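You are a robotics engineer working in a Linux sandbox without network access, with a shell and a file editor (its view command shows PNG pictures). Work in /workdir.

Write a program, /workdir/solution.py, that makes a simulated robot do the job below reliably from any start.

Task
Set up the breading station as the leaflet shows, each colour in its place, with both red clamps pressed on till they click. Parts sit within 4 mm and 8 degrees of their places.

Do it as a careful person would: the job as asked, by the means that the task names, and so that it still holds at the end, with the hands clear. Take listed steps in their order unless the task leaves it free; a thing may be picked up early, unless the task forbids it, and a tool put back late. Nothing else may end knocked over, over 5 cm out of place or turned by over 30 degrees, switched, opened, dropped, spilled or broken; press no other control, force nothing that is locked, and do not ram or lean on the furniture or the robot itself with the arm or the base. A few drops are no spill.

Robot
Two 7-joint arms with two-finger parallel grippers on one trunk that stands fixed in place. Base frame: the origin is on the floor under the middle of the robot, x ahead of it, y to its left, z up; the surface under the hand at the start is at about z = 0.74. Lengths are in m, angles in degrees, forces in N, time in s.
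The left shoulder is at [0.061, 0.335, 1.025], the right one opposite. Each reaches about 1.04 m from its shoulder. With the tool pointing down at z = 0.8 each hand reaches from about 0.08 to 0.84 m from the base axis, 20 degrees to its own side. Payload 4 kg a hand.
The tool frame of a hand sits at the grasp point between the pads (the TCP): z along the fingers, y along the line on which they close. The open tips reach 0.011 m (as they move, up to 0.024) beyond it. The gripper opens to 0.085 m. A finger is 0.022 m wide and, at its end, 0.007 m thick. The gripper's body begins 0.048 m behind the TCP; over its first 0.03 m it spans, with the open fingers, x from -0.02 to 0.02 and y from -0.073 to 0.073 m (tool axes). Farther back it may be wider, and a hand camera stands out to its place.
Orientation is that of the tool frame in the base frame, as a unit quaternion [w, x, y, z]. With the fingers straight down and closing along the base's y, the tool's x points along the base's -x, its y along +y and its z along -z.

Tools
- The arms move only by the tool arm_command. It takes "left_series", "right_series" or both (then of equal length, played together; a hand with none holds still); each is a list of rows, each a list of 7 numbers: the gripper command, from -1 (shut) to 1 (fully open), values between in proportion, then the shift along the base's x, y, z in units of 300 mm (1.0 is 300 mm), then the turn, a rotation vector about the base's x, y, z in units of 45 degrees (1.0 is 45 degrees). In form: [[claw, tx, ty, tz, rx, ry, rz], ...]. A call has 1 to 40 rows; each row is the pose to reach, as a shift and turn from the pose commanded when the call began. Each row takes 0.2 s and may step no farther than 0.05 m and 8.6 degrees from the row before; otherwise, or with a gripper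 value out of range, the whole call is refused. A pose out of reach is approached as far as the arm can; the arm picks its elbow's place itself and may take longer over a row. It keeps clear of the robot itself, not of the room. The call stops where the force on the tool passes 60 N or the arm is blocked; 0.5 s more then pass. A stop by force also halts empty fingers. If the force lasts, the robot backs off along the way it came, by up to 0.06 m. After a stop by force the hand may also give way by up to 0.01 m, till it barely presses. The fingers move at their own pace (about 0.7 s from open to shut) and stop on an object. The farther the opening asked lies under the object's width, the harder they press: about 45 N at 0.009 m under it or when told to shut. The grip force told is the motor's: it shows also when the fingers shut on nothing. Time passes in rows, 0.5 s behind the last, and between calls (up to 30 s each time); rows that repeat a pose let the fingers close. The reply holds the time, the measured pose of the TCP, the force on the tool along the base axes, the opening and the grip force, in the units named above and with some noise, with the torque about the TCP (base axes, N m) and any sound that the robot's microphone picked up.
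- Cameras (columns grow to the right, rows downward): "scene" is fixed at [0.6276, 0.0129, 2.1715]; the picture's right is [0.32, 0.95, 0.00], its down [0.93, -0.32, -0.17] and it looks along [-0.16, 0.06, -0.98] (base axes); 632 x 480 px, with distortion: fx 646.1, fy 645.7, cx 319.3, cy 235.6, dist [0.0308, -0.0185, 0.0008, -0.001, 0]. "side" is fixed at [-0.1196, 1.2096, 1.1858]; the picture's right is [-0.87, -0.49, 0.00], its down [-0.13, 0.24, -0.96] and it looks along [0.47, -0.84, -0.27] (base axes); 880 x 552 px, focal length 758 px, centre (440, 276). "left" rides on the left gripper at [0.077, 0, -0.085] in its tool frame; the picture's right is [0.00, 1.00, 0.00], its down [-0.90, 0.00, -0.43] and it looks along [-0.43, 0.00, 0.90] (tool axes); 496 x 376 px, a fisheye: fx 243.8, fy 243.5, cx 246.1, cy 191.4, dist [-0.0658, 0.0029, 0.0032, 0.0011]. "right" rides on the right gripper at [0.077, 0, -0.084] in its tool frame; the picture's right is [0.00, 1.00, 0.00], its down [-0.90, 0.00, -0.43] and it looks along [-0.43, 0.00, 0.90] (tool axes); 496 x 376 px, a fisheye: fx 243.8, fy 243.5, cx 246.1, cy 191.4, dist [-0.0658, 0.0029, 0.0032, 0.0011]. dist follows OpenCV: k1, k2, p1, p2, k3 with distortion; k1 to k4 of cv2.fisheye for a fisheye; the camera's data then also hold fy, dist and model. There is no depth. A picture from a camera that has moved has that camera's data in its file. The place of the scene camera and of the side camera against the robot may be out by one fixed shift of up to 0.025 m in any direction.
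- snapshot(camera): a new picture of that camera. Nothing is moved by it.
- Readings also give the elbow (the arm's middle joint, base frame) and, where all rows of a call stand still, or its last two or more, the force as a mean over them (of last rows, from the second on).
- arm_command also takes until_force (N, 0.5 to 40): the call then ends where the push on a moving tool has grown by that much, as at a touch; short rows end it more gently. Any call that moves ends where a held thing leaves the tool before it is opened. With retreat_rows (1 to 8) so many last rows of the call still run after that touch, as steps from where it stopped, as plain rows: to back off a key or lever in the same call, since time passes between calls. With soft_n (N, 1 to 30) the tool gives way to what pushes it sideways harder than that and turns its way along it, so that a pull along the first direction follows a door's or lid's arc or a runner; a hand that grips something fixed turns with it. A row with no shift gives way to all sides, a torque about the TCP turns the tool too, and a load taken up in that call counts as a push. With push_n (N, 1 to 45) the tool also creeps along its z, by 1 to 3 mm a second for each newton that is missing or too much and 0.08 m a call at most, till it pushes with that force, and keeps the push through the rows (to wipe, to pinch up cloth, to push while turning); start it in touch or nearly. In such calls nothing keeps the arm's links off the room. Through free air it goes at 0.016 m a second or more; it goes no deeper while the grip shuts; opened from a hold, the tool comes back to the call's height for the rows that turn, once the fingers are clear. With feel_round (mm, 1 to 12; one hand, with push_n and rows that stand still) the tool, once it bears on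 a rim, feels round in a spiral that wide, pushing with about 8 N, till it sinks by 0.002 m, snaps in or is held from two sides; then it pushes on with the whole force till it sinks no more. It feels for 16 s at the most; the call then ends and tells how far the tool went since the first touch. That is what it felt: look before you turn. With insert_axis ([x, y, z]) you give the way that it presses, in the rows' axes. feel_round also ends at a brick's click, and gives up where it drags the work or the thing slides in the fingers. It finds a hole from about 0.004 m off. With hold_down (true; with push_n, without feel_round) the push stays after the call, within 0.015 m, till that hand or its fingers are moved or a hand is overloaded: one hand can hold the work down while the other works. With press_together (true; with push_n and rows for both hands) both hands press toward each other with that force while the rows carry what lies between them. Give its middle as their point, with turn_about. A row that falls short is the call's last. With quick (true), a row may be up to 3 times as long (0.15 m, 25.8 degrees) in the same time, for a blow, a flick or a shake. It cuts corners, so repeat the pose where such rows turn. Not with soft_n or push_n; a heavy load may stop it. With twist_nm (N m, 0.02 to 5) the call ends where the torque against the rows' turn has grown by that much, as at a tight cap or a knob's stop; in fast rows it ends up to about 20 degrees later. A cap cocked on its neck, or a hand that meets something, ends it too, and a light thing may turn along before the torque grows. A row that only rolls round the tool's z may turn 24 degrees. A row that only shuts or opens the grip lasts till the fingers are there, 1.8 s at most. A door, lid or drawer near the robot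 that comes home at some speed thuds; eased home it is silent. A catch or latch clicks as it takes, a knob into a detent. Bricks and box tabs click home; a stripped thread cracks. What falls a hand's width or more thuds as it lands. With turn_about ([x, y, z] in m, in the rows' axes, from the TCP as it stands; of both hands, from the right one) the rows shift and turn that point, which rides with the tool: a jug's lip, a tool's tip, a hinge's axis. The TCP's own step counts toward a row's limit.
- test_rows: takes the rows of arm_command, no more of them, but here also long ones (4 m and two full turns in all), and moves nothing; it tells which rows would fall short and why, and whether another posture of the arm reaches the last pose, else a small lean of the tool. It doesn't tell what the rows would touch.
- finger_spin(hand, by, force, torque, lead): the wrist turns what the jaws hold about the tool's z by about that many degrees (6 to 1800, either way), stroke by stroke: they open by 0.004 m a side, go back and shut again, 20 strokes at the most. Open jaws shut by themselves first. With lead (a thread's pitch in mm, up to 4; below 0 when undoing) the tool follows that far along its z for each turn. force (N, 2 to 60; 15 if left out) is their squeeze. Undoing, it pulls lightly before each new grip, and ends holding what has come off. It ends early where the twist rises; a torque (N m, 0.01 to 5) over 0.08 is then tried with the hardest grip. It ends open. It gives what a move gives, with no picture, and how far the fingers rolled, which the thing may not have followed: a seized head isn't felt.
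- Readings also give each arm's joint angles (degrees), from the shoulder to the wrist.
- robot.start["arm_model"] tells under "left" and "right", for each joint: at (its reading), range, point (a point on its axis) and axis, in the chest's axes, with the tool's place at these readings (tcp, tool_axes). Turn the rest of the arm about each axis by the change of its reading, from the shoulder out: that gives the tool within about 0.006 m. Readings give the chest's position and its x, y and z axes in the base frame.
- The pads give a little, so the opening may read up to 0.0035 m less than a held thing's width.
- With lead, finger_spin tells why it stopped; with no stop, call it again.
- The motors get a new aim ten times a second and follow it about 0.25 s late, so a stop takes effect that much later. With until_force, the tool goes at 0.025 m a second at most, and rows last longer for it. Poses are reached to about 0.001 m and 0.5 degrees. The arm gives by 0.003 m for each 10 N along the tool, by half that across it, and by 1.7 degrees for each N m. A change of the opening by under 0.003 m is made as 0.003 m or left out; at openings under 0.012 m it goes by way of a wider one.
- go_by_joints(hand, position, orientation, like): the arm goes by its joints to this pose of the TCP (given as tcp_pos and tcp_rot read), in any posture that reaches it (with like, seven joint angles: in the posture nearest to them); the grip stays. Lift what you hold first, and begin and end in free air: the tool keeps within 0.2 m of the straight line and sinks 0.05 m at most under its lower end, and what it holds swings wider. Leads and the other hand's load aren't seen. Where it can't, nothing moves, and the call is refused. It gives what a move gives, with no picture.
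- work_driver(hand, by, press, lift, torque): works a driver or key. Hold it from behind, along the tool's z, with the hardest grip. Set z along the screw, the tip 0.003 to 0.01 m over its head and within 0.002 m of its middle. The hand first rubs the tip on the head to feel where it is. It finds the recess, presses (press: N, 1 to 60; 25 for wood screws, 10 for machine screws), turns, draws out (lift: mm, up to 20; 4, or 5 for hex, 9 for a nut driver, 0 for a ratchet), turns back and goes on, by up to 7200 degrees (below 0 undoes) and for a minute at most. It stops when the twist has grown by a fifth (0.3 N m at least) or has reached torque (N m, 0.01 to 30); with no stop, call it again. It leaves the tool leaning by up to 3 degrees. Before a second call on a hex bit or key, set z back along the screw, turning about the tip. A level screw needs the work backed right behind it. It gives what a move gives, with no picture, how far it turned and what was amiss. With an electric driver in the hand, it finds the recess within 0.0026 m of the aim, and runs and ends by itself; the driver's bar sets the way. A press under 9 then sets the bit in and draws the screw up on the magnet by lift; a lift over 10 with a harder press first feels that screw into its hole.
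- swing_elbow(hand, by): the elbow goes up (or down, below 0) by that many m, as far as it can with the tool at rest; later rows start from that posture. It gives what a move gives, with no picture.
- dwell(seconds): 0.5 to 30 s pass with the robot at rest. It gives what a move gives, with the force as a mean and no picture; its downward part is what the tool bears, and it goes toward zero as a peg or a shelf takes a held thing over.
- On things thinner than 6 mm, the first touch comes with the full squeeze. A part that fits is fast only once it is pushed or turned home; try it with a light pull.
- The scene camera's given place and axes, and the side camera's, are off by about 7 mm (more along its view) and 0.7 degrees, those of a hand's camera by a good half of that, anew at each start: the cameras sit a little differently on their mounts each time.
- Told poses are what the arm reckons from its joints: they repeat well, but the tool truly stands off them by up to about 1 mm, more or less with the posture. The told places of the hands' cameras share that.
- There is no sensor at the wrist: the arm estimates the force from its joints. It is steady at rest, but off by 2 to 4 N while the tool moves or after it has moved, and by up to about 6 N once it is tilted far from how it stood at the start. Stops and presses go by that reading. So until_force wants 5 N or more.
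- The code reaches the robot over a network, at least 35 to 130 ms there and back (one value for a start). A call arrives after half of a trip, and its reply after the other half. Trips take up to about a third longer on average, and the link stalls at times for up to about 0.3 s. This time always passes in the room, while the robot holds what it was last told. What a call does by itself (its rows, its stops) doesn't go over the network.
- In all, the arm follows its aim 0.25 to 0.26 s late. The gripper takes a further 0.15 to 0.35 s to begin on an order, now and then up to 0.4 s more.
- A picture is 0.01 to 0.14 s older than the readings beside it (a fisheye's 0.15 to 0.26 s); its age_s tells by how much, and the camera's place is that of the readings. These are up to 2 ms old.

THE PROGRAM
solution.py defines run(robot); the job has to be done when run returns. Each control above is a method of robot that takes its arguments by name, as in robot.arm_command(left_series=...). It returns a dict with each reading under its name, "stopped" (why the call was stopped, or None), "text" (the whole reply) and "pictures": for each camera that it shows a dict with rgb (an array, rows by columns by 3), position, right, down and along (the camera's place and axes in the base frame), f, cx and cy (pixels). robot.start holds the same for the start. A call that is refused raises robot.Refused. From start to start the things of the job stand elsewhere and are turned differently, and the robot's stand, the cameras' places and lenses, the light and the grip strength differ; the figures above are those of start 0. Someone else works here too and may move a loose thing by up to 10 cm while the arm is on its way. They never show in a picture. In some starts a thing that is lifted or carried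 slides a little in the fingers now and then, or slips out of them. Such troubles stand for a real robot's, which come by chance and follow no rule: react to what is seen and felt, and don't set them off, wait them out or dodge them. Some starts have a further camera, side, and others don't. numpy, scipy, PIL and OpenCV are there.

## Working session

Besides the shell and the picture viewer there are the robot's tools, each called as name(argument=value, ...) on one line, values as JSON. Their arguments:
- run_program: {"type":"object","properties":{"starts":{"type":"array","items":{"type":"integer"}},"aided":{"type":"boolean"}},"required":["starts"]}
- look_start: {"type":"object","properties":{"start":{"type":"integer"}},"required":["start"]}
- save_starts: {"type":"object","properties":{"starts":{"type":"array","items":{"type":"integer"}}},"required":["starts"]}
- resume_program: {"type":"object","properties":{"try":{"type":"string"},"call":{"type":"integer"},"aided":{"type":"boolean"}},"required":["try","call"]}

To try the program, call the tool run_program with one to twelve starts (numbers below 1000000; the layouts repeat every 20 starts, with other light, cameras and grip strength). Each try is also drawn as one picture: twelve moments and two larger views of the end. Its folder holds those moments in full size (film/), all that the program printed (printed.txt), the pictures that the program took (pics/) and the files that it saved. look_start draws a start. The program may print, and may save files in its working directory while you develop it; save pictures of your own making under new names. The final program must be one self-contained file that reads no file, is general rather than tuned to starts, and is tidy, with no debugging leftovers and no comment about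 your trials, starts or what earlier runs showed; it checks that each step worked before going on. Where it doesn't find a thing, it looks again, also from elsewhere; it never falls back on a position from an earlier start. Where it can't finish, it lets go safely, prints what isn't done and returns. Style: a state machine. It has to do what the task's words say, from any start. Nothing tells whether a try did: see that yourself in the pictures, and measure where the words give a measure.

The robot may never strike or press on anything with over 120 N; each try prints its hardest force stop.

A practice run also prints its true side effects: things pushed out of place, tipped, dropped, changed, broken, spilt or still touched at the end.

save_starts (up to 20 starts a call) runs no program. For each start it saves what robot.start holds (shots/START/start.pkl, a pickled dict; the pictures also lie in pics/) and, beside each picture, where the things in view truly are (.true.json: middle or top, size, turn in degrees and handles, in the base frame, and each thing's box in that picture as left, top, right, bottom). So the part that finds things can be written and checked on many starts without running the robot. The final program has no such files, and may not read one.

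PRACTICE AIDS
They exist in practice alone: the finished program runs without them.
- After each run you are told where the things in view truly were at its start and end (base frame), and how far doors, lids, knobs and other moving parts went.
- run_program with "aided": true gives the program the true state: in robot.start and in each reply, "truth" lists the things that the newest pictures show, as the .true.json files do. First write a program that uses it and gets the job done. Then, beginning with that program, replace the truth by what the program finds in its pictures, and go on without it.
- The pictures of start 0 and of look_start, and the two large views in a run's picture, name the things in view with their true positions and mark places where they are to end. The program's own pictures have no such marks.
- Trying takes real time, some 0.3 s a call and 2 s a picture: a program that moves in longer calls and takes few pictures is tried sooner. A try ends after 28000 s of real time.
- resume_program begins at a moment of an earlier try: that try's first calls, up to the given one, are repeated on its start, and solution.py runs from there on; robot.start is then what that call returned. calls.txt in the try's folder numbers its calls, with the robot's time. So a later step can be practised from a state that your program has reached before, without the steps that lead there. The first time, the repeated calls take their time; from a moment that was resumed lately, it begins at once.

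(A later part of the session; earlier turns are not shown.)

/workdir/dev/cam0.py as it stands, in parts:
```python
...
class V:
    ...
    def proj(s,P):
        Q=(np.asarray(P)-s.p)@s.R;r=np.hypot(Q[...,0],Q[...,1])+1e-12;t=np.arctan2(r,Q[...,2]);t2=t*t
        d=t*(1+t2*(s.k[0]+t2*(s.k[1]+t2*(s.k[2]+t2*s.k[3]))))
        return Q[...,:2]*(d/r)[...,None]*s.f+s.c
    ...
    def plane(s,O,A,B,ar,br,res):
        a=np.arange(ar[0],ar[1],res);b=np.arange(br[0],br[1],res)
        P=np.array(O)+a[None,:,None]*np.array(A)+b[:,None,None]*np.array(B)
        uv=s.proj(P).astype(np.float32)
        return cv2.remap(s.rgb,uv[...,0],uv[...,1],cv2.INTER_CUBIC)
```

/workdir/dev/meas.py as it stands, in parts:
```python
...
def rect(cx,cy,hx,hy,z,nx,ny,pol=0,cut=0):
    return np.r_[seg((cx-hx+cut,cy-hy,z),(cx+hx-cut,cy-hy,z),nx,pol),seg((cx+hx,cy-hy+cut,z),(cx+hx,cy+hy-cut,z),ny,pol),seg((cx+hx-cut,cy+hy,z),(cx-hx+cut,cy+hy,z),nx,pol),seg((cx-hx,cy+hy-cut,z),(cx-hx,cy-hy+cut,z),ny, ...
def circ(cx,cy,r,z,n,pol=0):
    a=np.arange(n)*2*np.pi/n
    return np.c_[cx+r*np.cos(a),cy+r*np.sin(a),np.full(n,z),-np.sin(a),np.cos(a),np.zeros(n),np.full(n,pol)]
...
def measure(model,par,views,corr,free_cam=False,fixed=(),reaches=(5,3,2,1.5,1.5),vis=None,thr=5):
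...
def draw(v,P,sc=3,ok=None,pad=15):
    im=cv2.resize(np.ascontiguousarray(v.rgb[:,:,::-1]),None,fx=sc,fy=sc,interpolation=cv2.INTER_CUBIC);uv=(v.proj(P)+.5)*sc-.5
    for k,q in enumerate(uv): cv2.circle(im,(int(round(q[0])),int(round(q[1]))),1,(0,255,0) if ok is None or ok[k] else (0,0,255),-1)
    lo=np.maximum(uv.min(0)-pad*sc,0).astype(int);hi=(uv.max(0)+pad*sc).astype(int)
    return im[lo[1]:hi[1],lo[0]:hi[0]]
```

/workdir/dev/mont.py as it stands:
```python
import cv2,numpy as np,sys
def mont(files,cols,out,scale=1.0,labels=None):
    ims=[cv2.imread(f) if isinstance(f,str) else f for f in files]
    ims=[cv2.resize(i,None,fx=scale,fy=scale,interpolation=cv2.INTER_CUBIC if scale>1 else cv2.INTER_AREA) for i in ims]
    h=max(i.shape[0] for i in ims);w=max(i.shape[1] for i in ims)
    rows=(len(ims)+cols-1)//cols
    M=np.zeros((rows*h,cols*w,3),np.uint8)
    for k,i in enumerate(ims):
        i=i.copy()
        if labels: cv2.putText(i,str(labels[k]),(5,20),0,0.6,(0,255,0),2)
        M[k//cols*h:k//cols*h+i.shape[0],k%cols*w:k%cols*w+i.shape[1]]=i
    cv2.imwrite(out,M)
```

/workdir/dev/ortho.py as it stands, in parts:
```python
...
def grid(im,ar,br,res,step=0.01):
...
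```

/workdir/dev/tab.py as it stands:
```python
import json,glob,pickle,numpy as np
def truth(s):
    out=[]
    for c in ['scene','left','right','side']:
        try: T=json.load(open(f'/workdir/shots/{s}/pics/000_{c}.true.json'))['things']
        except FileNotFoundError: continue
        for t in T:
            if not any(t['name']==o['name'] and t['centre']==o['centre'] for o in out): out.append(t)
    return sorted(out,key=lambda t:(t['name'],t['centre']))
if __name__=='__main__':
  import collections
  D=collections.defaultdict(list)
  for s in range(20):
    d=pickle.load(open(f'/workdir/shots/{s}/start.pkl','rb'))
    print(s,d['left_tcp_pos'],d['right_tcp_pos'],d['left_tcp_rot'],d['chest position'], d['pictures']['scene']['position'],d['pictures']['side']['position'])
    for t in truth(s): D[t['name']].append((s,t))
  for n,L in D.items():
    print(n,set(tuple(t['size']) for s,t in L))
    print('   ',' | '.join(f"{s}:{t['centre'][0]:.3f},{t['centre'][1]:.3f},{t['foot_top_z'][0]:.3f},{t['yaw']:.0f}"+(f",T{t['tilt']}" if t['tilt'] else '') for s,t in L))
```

View /workdir/view/a.png

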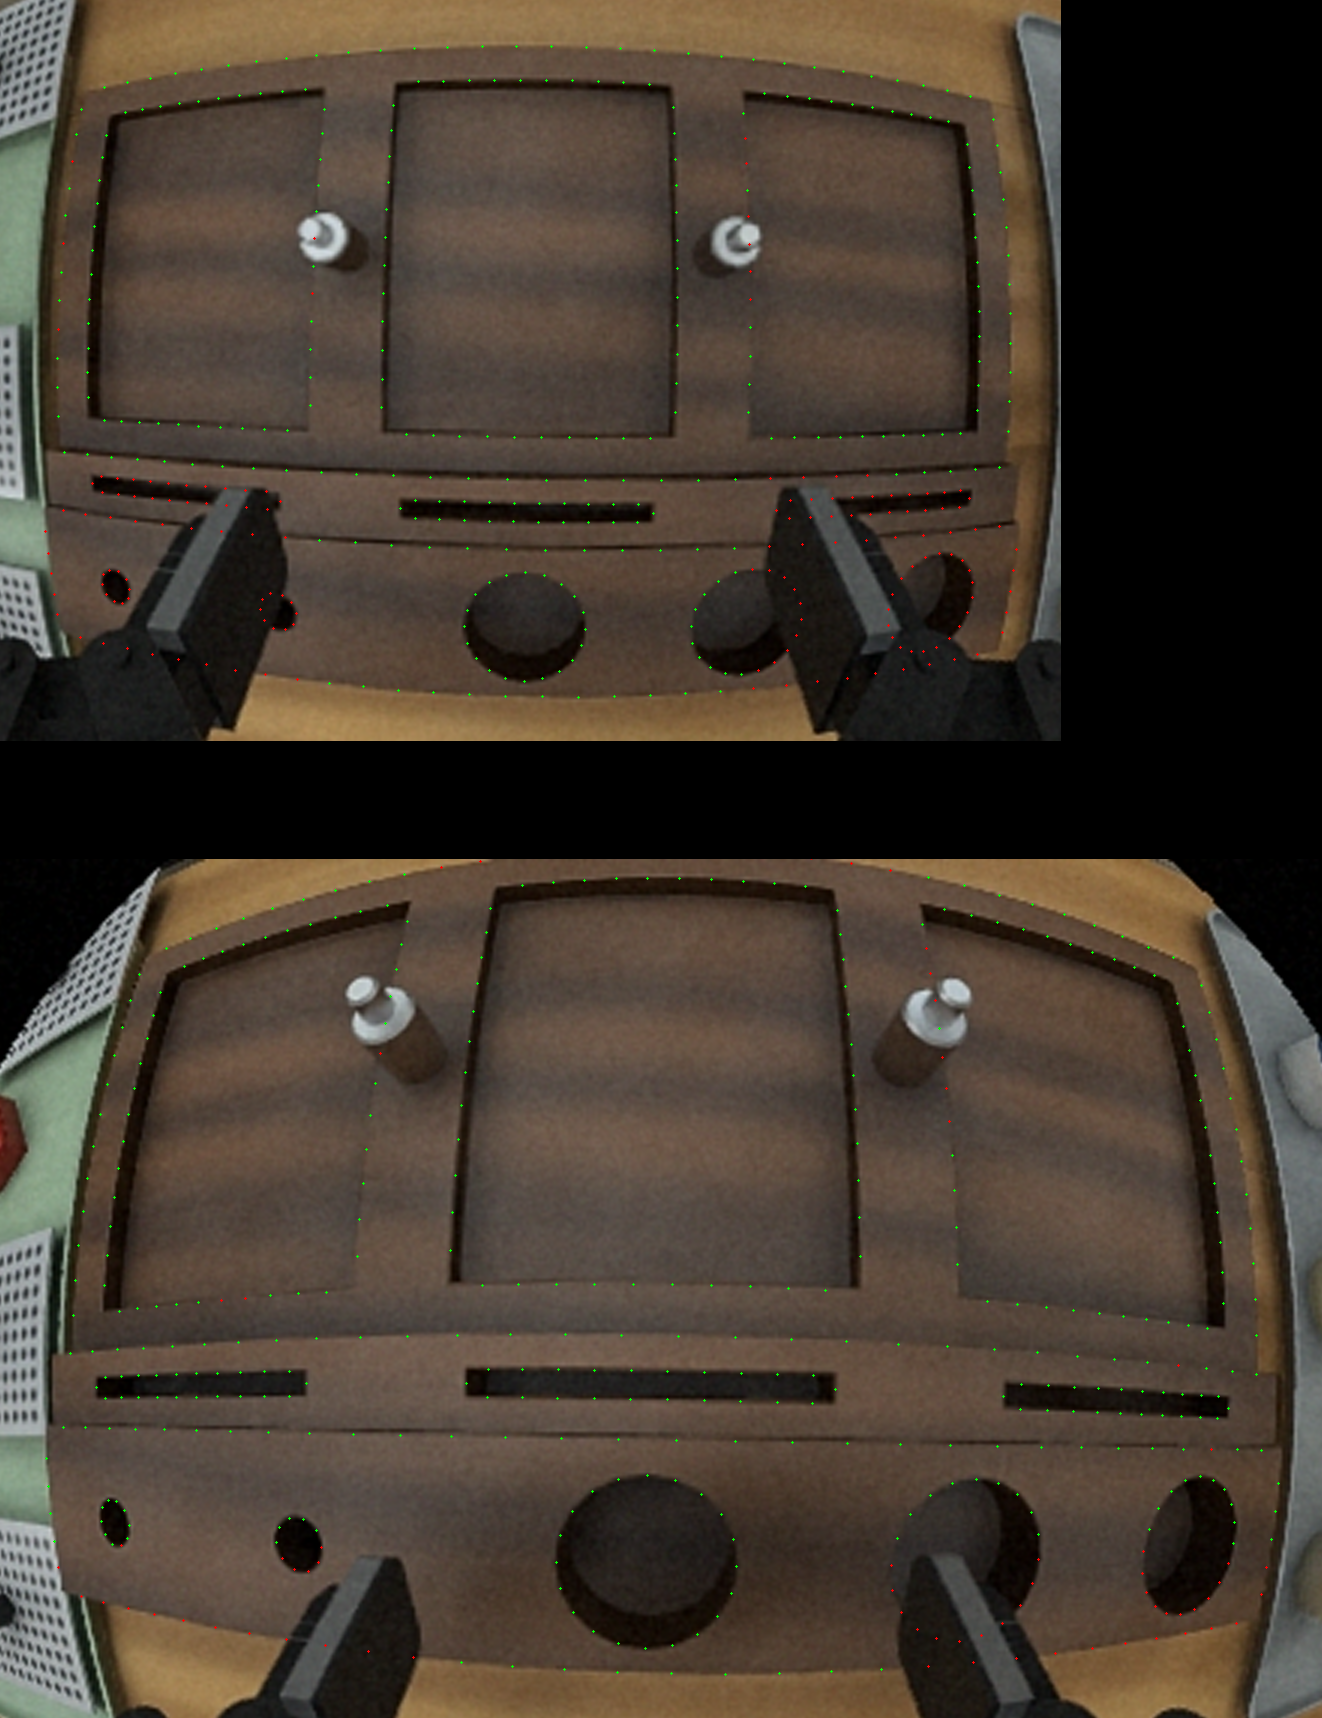

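```bash
cd /workdir/dev; cat > m2.py <<'E'
from meas import *
S=pickle.load(open('../runs/004_start0/shots.pkl','rb'));C=pickle.load(open('corr1.pkl','rb'))
VS=[V(s,C[s['hand']]) for s in S]
def crop(i,P,half,sc):
    v=VS[i];u=v.proj(np.array(P));im=cv2.getRectSubPix(v.rgb,(2*half,2*half),tuple(map(float,u)))
    return cv2.resize(im[:,:,::-1],None,fx=sc,fy=sc,interpolation=cv2.INTER_CUBIC)
if __name__=='__main__':
  ims=[crop(17,[.412,.166,.80],30,6),crop(15,[.412,.166,.80],30,6),crop(50,[.379,-.191,.755],45,4),crop(51,[.47,-.179,.76],90,2),crop(43,[.47,-.179,.77],30,6),
     crop(21,[.456,.495,.77],90,2),crop(24,[.456,.379,.8],60,3),crop(28,[.57,.379,.8],60,3),crop(51,[.445,-.266,.82],90,2),crop(44,[.445,-.29,.82],60,3)]
  mont(ims,5,'../view/a.png')
  mont([np.ascontiguousarray((255*(VS[i].rgb[150:,:,::-1]/255)**.6).astype(np.uint8)) for i in (52,53,54,55)],2,'../view/b.png',1.5)
E
python3 m2.py
```

```text
(no output)
```

View /workdir/view/a.png

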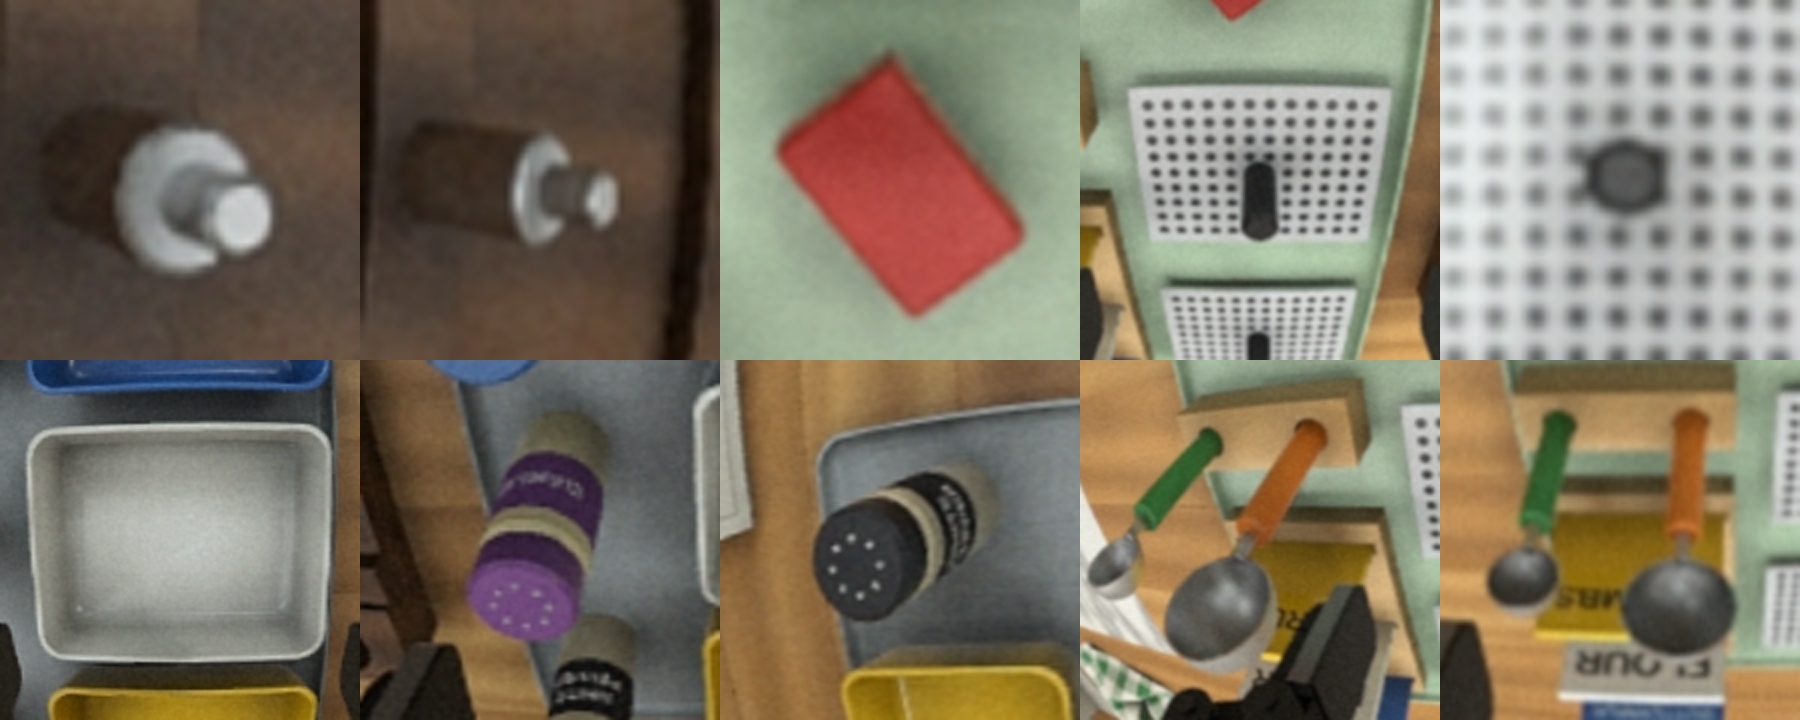

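View /workdir/view/b.png

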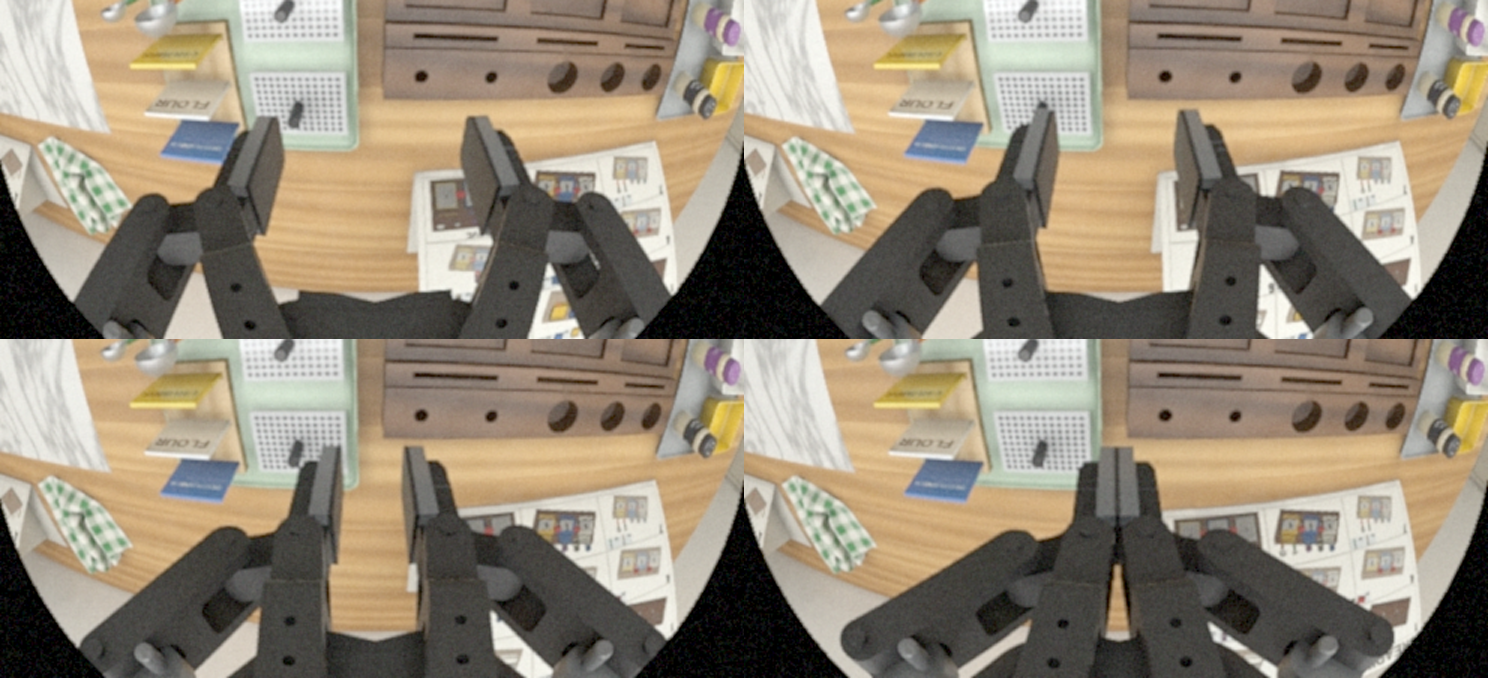

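```bash
cd /workdir/dev; cat > m3.py <<'E'
from m2 import *
def vw(ids): return [VS[i] for i in ids]
def nosil(cx,cy,z0):
    return None
# recess floor, hole floor, posts
B=dict(x=449.43,y=103.95,z=740,yaw=-91.26)
def facing(v,P,T):  # wall inside of an opening is seen
    out=np.cross(T,[0,0,1.]);d=P-v.p;d/=np.linalg.norm(d,axis=1)[:,None];return (out*d).sum(1)>.2
def outer(v,P,T):
    out=np.cross(T,[0,0,1.]);d=P-v.p;d/=np.linalg.norm(d,axis=1)[:,None];return (out*d).sum(1)<-.15
def away(v,P,T):
    out=np.cross(T,[0,0,1.]);d=P-v.p;d/=np.linalg.norm(d,axis=1)[:,None];return (out*d).sum(1)>0
bv=vw(range(2,21))
measure(lambda p:np.concatenate([rect(k*124,-37,49.15,61.67,p['zf'],10,12,-1,6) for k in(-1,0,1)]),dict(B,zf=19),bv,C,fixed=list(B),vis=facing,reaches=(4,3,2,1.5))
measure(lambda p:np.concatenate([circ(k,86.8,19.9,p['zf'],30,-1) for k in(-150,-75,0)]),dict(B,zf=20),bv,C,fixed=list(B),vis=facing,reaches=(8,6,4,3,2,1.5),thr=3)
measure(lambda p:np.concatenate([circ(k*p['px'],p['py'],p['r'],p['zf'],16,-1) for k in(-1,1)]),dict(B,zf=60,r=7,px=62,py=-37),bv,C,fixed=list(B),reaches=(3,2,1.5,1.5))
measure(lambda p:np.concatenate([circ(k*p['px'],p['py'],p['r'],p['zf'],12,-1) for k in(-1,1)]),dict(B,zf=72,r=3.5,px=62,py=-37),bv,C,fixed=list(B),reaches=(2,1.5,1.5),vis=away)
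print('pan')
pv=vw(range(21,29));ims=[]
for x,y in((456,495),(570,495),(342,494)):
    p,_,P,obs=measure(lambda p:np.r_[rect(0,0,p['hx'],p['hy'],p['h'],12,14,0,10),rect(0,0,p['hx']-p['w'],p['hy']-p['w'],p['h'],12,14,0,10)],dict(x=x,y=y,z=744,yaw=0,hx=50,hy=62.5,h=40,w=2.5),pv,C,fixed=['z'],reaches=(2,1.5,1.2,1.2))
    measure(lambda p:rect(0,0,p['hx'],p['hy'],p['h'],12,14,0,14),dict(x=p['x'],y=p['y'],z=744,yaw=p['yaw'],hx=47,hy=60,h=2),pv,C,fixed=['z','x','y','yaw','h'],reaches=(3,2,1.5),vis=outer)
    ims.append(draw(pv[4],P,3))
print('grid')
tv=vw(list(range(29,45))+[50,51])
for x,y in((470,-179),(584,-179)):
    p,_,P,obs=measure(lambda p:rect(0,0,p['hx'],p['hy'],p['h'],12,14,-1,3),dict(x=x,y=y,z=744,yaw=0,hx=40,hy=52,h=10),tv,C,fixed=['z'],reaches=(3,2,1.5))
    p2,_,P,obs=measure(lambda p:np.concatenate([circ(i*p['d'],j*p['d'],p['r'],p['h'],4,1) for i in range(-4,5) for j in np.arange(-5.5,6) if abs(i)>2 or abs(j)>3]),dict(x=p['x'],y=p['y'],z=744,yaw=p['yaw'],d=8,r=2,h=p['h']),tv,C,fixed=['z'],reaches=(2,1.5))
    p2,_,P2,obs=measure(lambda p:circ(0,0,p['r'],p['h'],16,1),dict(x=p['x'],y=p['y'],z=744,yaw=p['yaw'],r=6.5,h=45),tv,C,fixed=['z','yaw'],reaches=(3,2,1.5),vis=away)
    ims.append(draw(tv[-1],np.r_[P,P2],3))
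print('clamp')
p,_,P,obs=measure(lambda p:rect(0,0,p['hx'],p['hy'],p['h'],8,6,0,2),dict(x=379,y=-191,z=744,yaw=-142,hx=20,hy=13,h=19),tv,C,fixed=['z'],reaches=(3,2,1.5),vis=away)
measure(lambda p:rect(0,0,p['hx'],p['hy'],p['h'],8,6,0,2),dict(p,h=1),tv,C,fixed=['z','x','y','yaw','h'],reaches=(3,2,1.5),vis=outer)
print('sign')
for x in (500,555,610):
    p,_,P,obs=measure(lambda p:rect(0,0,p['hx'],p['hy'],p['h'],14,1,0,1),dict(x=x,y=-293,z=744,yaw=-90,hx=40,hy=2.5,h=82),tv,C,fixed=['z'],reaches=(3,2,1.5),vis=away)
print('shaker')
for x,y in ((360,384),(456,379),(570,379)):
    p,_,P,obs=measure(lambda p:circ(0,0,p['r'],p['h'],30,0),dict(x=x,y=y,z=744,yaw=0,r=19,h=85),pv,C,fixed=['z','yaw'],reaches=(3,2,1.5),vis=away)
mont(ims,3,'../view/a.png')
# side elevations
from ortho import grid
ims=[]
def elev(i,O,A,ar,br=(-.135,.005),res=.00025): ims.append(grid(VS[i].plane(O,A,[0,0,-1],ar,br,res),ar,br,res))
elev(29,[.439,-.29,.744],[0,1,0],(-.055,.055));elev(44,[.439,-.29,.744],[0,1,0],(-.055,.055));elev(36,[.44,-.266,.744],[1,0,0],(-.04,.04));elev(41,[.44,-.32,.744],[1,0,0],(-.04,.04));elev(25,[.456,.379,.744],[1,0,0],(-.04,.04))
cv2.imwrite('../view/b.png',np.hstack(ims))
E
python3 m3.py
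```

```text
{'x': 449.43, 'y': 103.95, 'z': 740.0, 'yaw': -91.26, 'zf': 20.45} n 1085 med 0.206
{'x': 449.43, 'y': 103.95, 'z': 740.0, 'yaw': -91.26, 'zf': 20.64} n 431 med 0.168
{'x': 449.43, 'y': 103.95, 'z': 740.0, 'yaw': -91.26, 'zf': 59.16, 'r': 7.43, 'px': 62.08, 'py': -37.23} n 541 med 0.332
{'x': 449.43, 'y': 103.95, 'z': 740.0, 'yaw': -91.26, 'zf': 73.8, 'r': 2.92, 'px': 62.01, 'py': -37.22} n 210 med 0.201
pan
{'x': 456.18, 'y': 494.74, 'z': 744.0, 'yaw': 0.34, 'hx': 50.07, 'hy': 62.65, 'h': 39.47, 'w': 2.82} n 775 med 0.228
{'x': 456.18, 'y': 494.74, 'z': 744.0, 'yaw': 0.34, 'hx': 46.51, 'hy': 57.8, 'h': 2.0} n 46 med 0.296
{'x': 569.99, 'y': 495.15, 'z': 744.0, 'yaw': 0.28, 'hx': 49.86, 'hy': 62.52, 'h': 39.98, 'w': 2.67} n 577 med 0.195
{'x': 569.99, 'y': 495.15, 'z': 744.0, 'yaw': 0.28, 'hx': 45.46, 'hy': 57.2, 'h': 2.0} n 93 med 0.349
{'x': 342.35, 'y': 494.3, 'z': 744.0, 'yaw': 0.35, 'hx': 49.65, 'hy': 62.38, 'h': 39.25, 'w': 2.27} n 574 med 0.256
{'x': 342.35, 'y': 494.3, 'z': 744.0, 'yaw': 0.35, 'hx': 45.48, 'hy': 58.52, 'h': 2.0} n 80 med 0.315
grid
{'x': 470.43, 'y': -178.1, 'z': 744.0, 'yaw': 0.1, 'hx': 39.55, 'hy': 51.94, 'h': 8.39} n 895 med 0.344
{'x': 470.5, 'y': -178.31, 'z': 744.0, 'yaw': 0.16, 'd': 8.01, 'r': 1.92, 'h': 8.88} n 5428 med 0.296
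{'x': 470.43, 'y': -178.4, 'z': 744.0, 'yaw': 0.1, 'r': 6.79, 'h': 43.7} n 151 med 0.295
{'x': 584.71, 'y': -177.69, 'z': 744.0, 'yaw': 0.13, 'hx': 39.67, 'hy': 51.97, 'h': 8.08} n 793 med 0.312
{'x': 584.68, 'y': -177.86, 'z': 744.0, 'yaw': 0.15, 'd': 8.02, 'r': 1.92, 'h': 8.84} n 4711 med 0.254
{'x': 584.62, 'y': -177.97, 'z': 744.0, 'yaw': 0.13, 'r': 7.05, 'h': 42.82} n 110 med 0.414
clamp
{'x': 379.57, 'y': -190.69, 'z': 744.0, 'yaw': -142.14, 'hx': 20.06, 'hy': 13.3, 'h': 17.22} n 272 med 0.26
{'x': 379.57, 'y': -190.69, 'z': 744.0, 'yaw': -142.14, 'hx': 19.86, 'hy': 12.63, 'h': 1.0} n 140 med 0.159
sign
{'x': 500.53, 'y': -292.26, 'z': 744.0, 'yaw': -89.79, 'hx': 39.35, 'hy': 2.2, 'h': 82.24} n 208 med 0.26
{'x': 555.59, 'y': -292.22, 'z': 744.0, 'yaw': -89.77, 'hx': 39.71, 'hy': 2.55, 'h': 82.14} n 171 med 0.198
{'x': 610.72, 'y': -292.51, 'z': 744.0, 'yaw': -89.96, 'hx': 39.66, 'hy': 3.28, 'h': 80.55} n 171 med 0.329
shaker
{'x': 360.58, 'y': 384.46, 'z': 744.0, 'yaw': 0.0, 'r': 18.46, 'h': 84.43} n 105 med 0.254
{'x': 457.08, 'y': 379.48, 'z': 744.0, 'yaw': 0.0, 'r': 17.78, 'h': 85.44} n 110 med 0.375
{'x': 570.45, 'y': 379.31, 'z': 744.0, 'yaw': 0.0, 'r': 18.22, 'h': 84.77} n 93 med 0.146
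```

View /workdir/view/b.png

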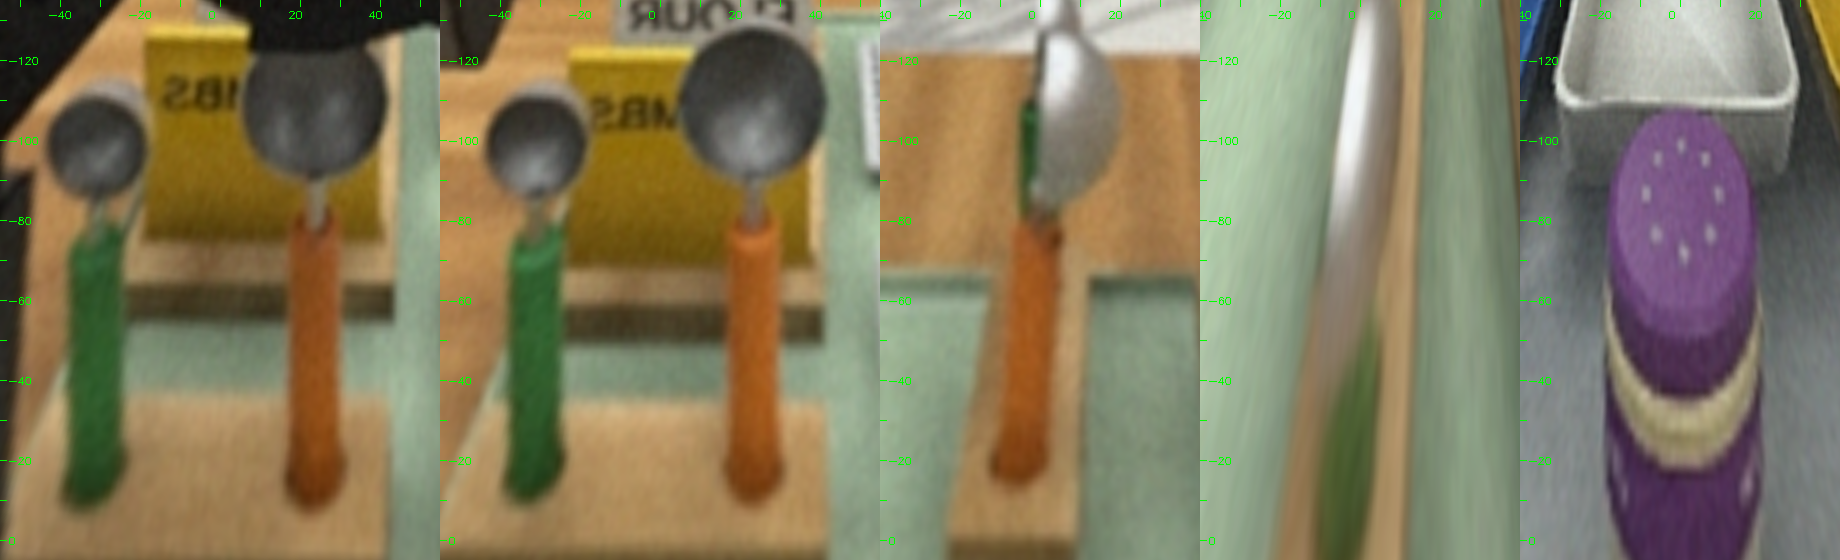

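```bash
cd /workdir/dev
cat > g.py <<'E'
from cam0 import *
from mont import mont
from ortho import grid
ims=[]
for s,h in ((14,'left'),(16,'left'),(8,'left'),(19,'right'),(4,'right')):
    d=pickle.load(open(f'../shots/{s}/start.pkl','rb'));c=d['pictures']['side'];p=np.array(d[h+'_tcp_pos'])
    ar=(-.12,.12);br=(-.25,.04);res=.0007
    a=np.arange(*ar,res);b=np.arange(*br,res)
    P=p+a[None,:,None]*np.array([-1,0,0])+b[:,None,None]*np.array([0,0,-1])-c['position']
    z=P@c['along'];u=(P@c['right']/z*c['f']+c['cx']).astype('f');v=(P@c['down']/z*c['f']+c['cy']).astype('f')
    im=cv2.remap(c['rgb'],u,v,cv2.INTER_CUBIC);ims.append(grid((255*(im/255)**.7).astype(np.uint8),ar,br,res,.02))
    print(s,np.degrees(np.arctan2(*(p-c['position'])[:2])))
mont(ims,5,'../view/a.png')
E
python3 g.py
```

```text
14 156.9230345102319
16 156.9921766926612
8 165.3693464289954
19 30.519712353283698
4 28.419040809872175
```

View /workdir/view/a.png

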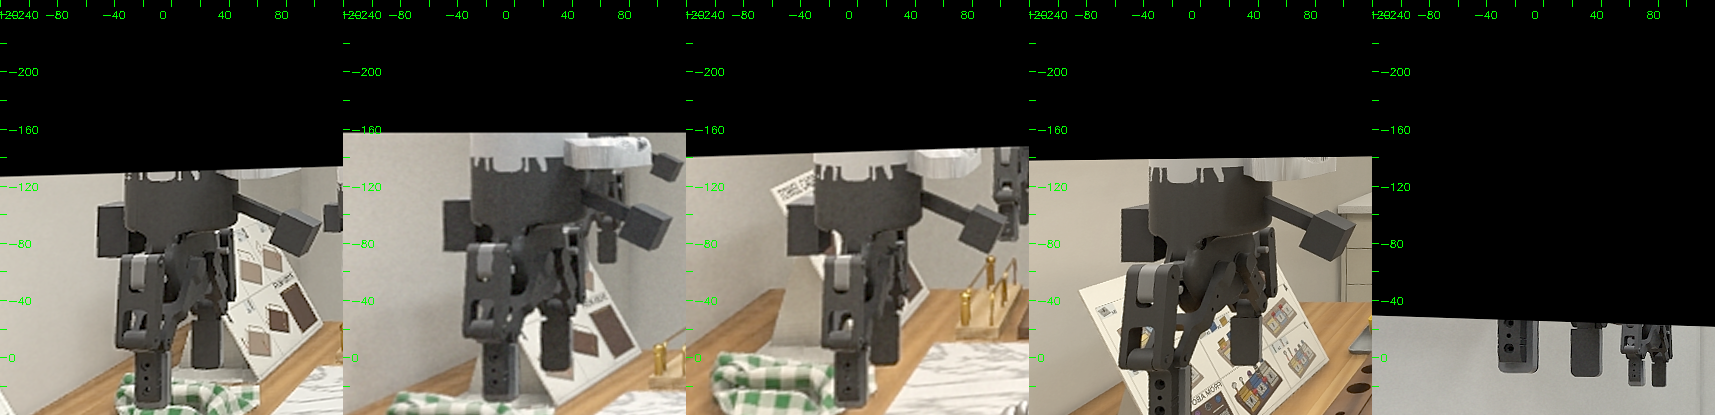

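```bash
cd /workdir/dev; cat > col.py <<'E'
from cam0 import *
from tab import truth
import collections
D=collections.defaultdict(list)
for s in range(20):
    d=pickle.load(open(f'../shots/{s}/start.pkl','rb'));T=truth(s)
    for h in ('left','right'):
        v=V(d['pictures'][h]);im=cv2.GaussianBlur(v.rgb,(0,0),.8)
        def add(n,P):
            u=v.proj(np.array(P))
            if np.hypot(u[0]-246,u[1]-191)<215 and 5<u[1]<225: D[n].append(im[int(round(u[1])),int(round(u[0]))])
        for t in T:
            c=np.array(t['centre']);n=t['name'];a=np.radians(t['yaw']);X=np.array([np.cos(a),np.sin(a),0]);Y=np.array([-X[1],X[0],0]);Z=np.array([0,0,1.])
            if 'base' in n:
                for k in(-.124,0,.124): add('base',c+X*k-Y*.037-Z*.016)
                add('table',[.33,c[1],.74] if c[0]>.5 else [c[0]+.14,c[1],.74])
            elif 'pan' in n: add(n,c-Z*.0+[0,.01,0]);add('tray grey',c+[.055,-.115,-.02])
            elif 'shaker' in n: add(n,c+Z*.043)
            elif 'sign' in n:
                if abs(v.p[0]-c[0])>.08: add(n,c+Z*.03+X*.03)
            elif 'clamp' in n: add(n,c+Z*.009);add('tray green',c+[-.025,.03,-.009])
            elif 'grid' in n: add(n,c-Z*.014+X*.02+Y*.035)
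            elif t['tilt']<10 and h=='right': add(n,c-[.006,0,0])
for n,L in D.items():
    a=cv2.cvtColor(np.array(L)[None].astype(np.float32)/255,cv2.COLOR_RGB2HSV)[0]
    if 'red' in n: a[:,0]=(a[:,0]+180)%360-180
    q=np.percentile(a,[3,15,50,85,97],axis=0)
    print(f'{n:30s}{len(L):3d} H',q[:,0].round(0),'S',q[:,1].round(2),'V',q[:,2].round(2))
E
python3 col.py; python3 -c "
from mont import *
mont([cv2.imread(f'../shots/{i}/pics/000_right.png')[:270,110:450] for i in range(20)],5,f'../view/a.png',1,list(range(20)))
"
```

```text
black-topped pepper shaker      9 H [ 18.  20.  36. 282. 330.] S [0.03 0.04 0.08 0.15 0.22] V [0.22 0.26 0.31 0.37 0.4 ]
blue breading pan              13 H [207. 213. 216. 219. 221.] S [0.08 0.27 0.49 0.56 0.59] V [0.71 0.77 0.91 0.96 1.  ]
tray grey                      47 H [  9.  34.  90. 206. 311.] S [0.01 0.03 0.05 0.13 0.27] V [0.45 0.53 0.63 0.73 0.84]
blue-topped salt shaker        14 H [213. 213. 214. 216. 216.] S [0.41 0.49 0.53 0.59 0.62] V [0.65 0.68 0.8  0.91 0.97]
base                           88 H [18. 20. 23. 25. 27.] S [0.23 0.27 0.35 0.43 0.47] V [0.4  0.46 0.55 0.67 0.75]
table                          25 H [25. 29. 31. 35. 38.] S [0.11 0.37 0.49 0.54 0.57] V [0.53 0.7  0.82 0.92 1.  ]
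purple-topped garlic shaker    20 H [282. 287. 294. 303. 310.] S [0.3  0.35 0.38 0.41 0.42] V [0.55 0.64 0.7  0.77 0.86]
red rim clamp                  32 H [-0.  2.  4.  5.  5.] S [0.4  0.49 0.59 0.69 0.73] V [0.74 0.83 0.91 1.   1.  ]
tray green                     33 H [  0.  65.  92. 122. 153.] S [0.   0.07 0.14 0.17 0.18] V [0.7  0.76 0.87 0.98 1.  ]
sifting grid                  101 H [  0.  20.  90. 220. 330.] S [0.   0.01 0.03 0.06 0.1 ] V [0.62 0.7  0.82 0.91 0.99]
white breading pan             20 H [  0.   0.  42. 120. 232.] S [0.   0.   0.02 0.06 0.07] V [0.88 0.92 1.   1.   1.  ]
white flour sign               18 H [30. 31. 34. 38. 40.] S [0.05 0.09 0.18 0.28 0.31] V [0.51 0.64 0.82 0.94 0.99]
yellow breading pan            11 H [45. 45. 46. 55. 57.] S [0.59 0.66 0.77 0.78 0.8 ] V [0.83 0.91 0.98 1.   1.  ]
yellow crumbs sign             21 H [40. 41. 44. 49. 51.] S [0.53 0.57 0.65 0.76 0.81] V [0.57 0.67 0.84 0.95 0.98]
green measuring teaspoon       20 H [ 19.  63. 103. 114. 131.] S [0.06 0.08 0.42 0.49 0.52] V [0.41 0.42 0.48 0.7  0.86]
orange measuring tablespoon    18 H [24. 25. 26. 28. 41.] S [0.1  0.2  0.63 0.77 0.79] V [0.57 0.61 0.7  0.78 0.9 ]
blue buttermilk sign           15 H [  9. 216. 219. 226. 269.] S [0.09 0.21 0.31 0.52 0.59] V [0.48 0.57 0.61 0.7  0.79]
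```

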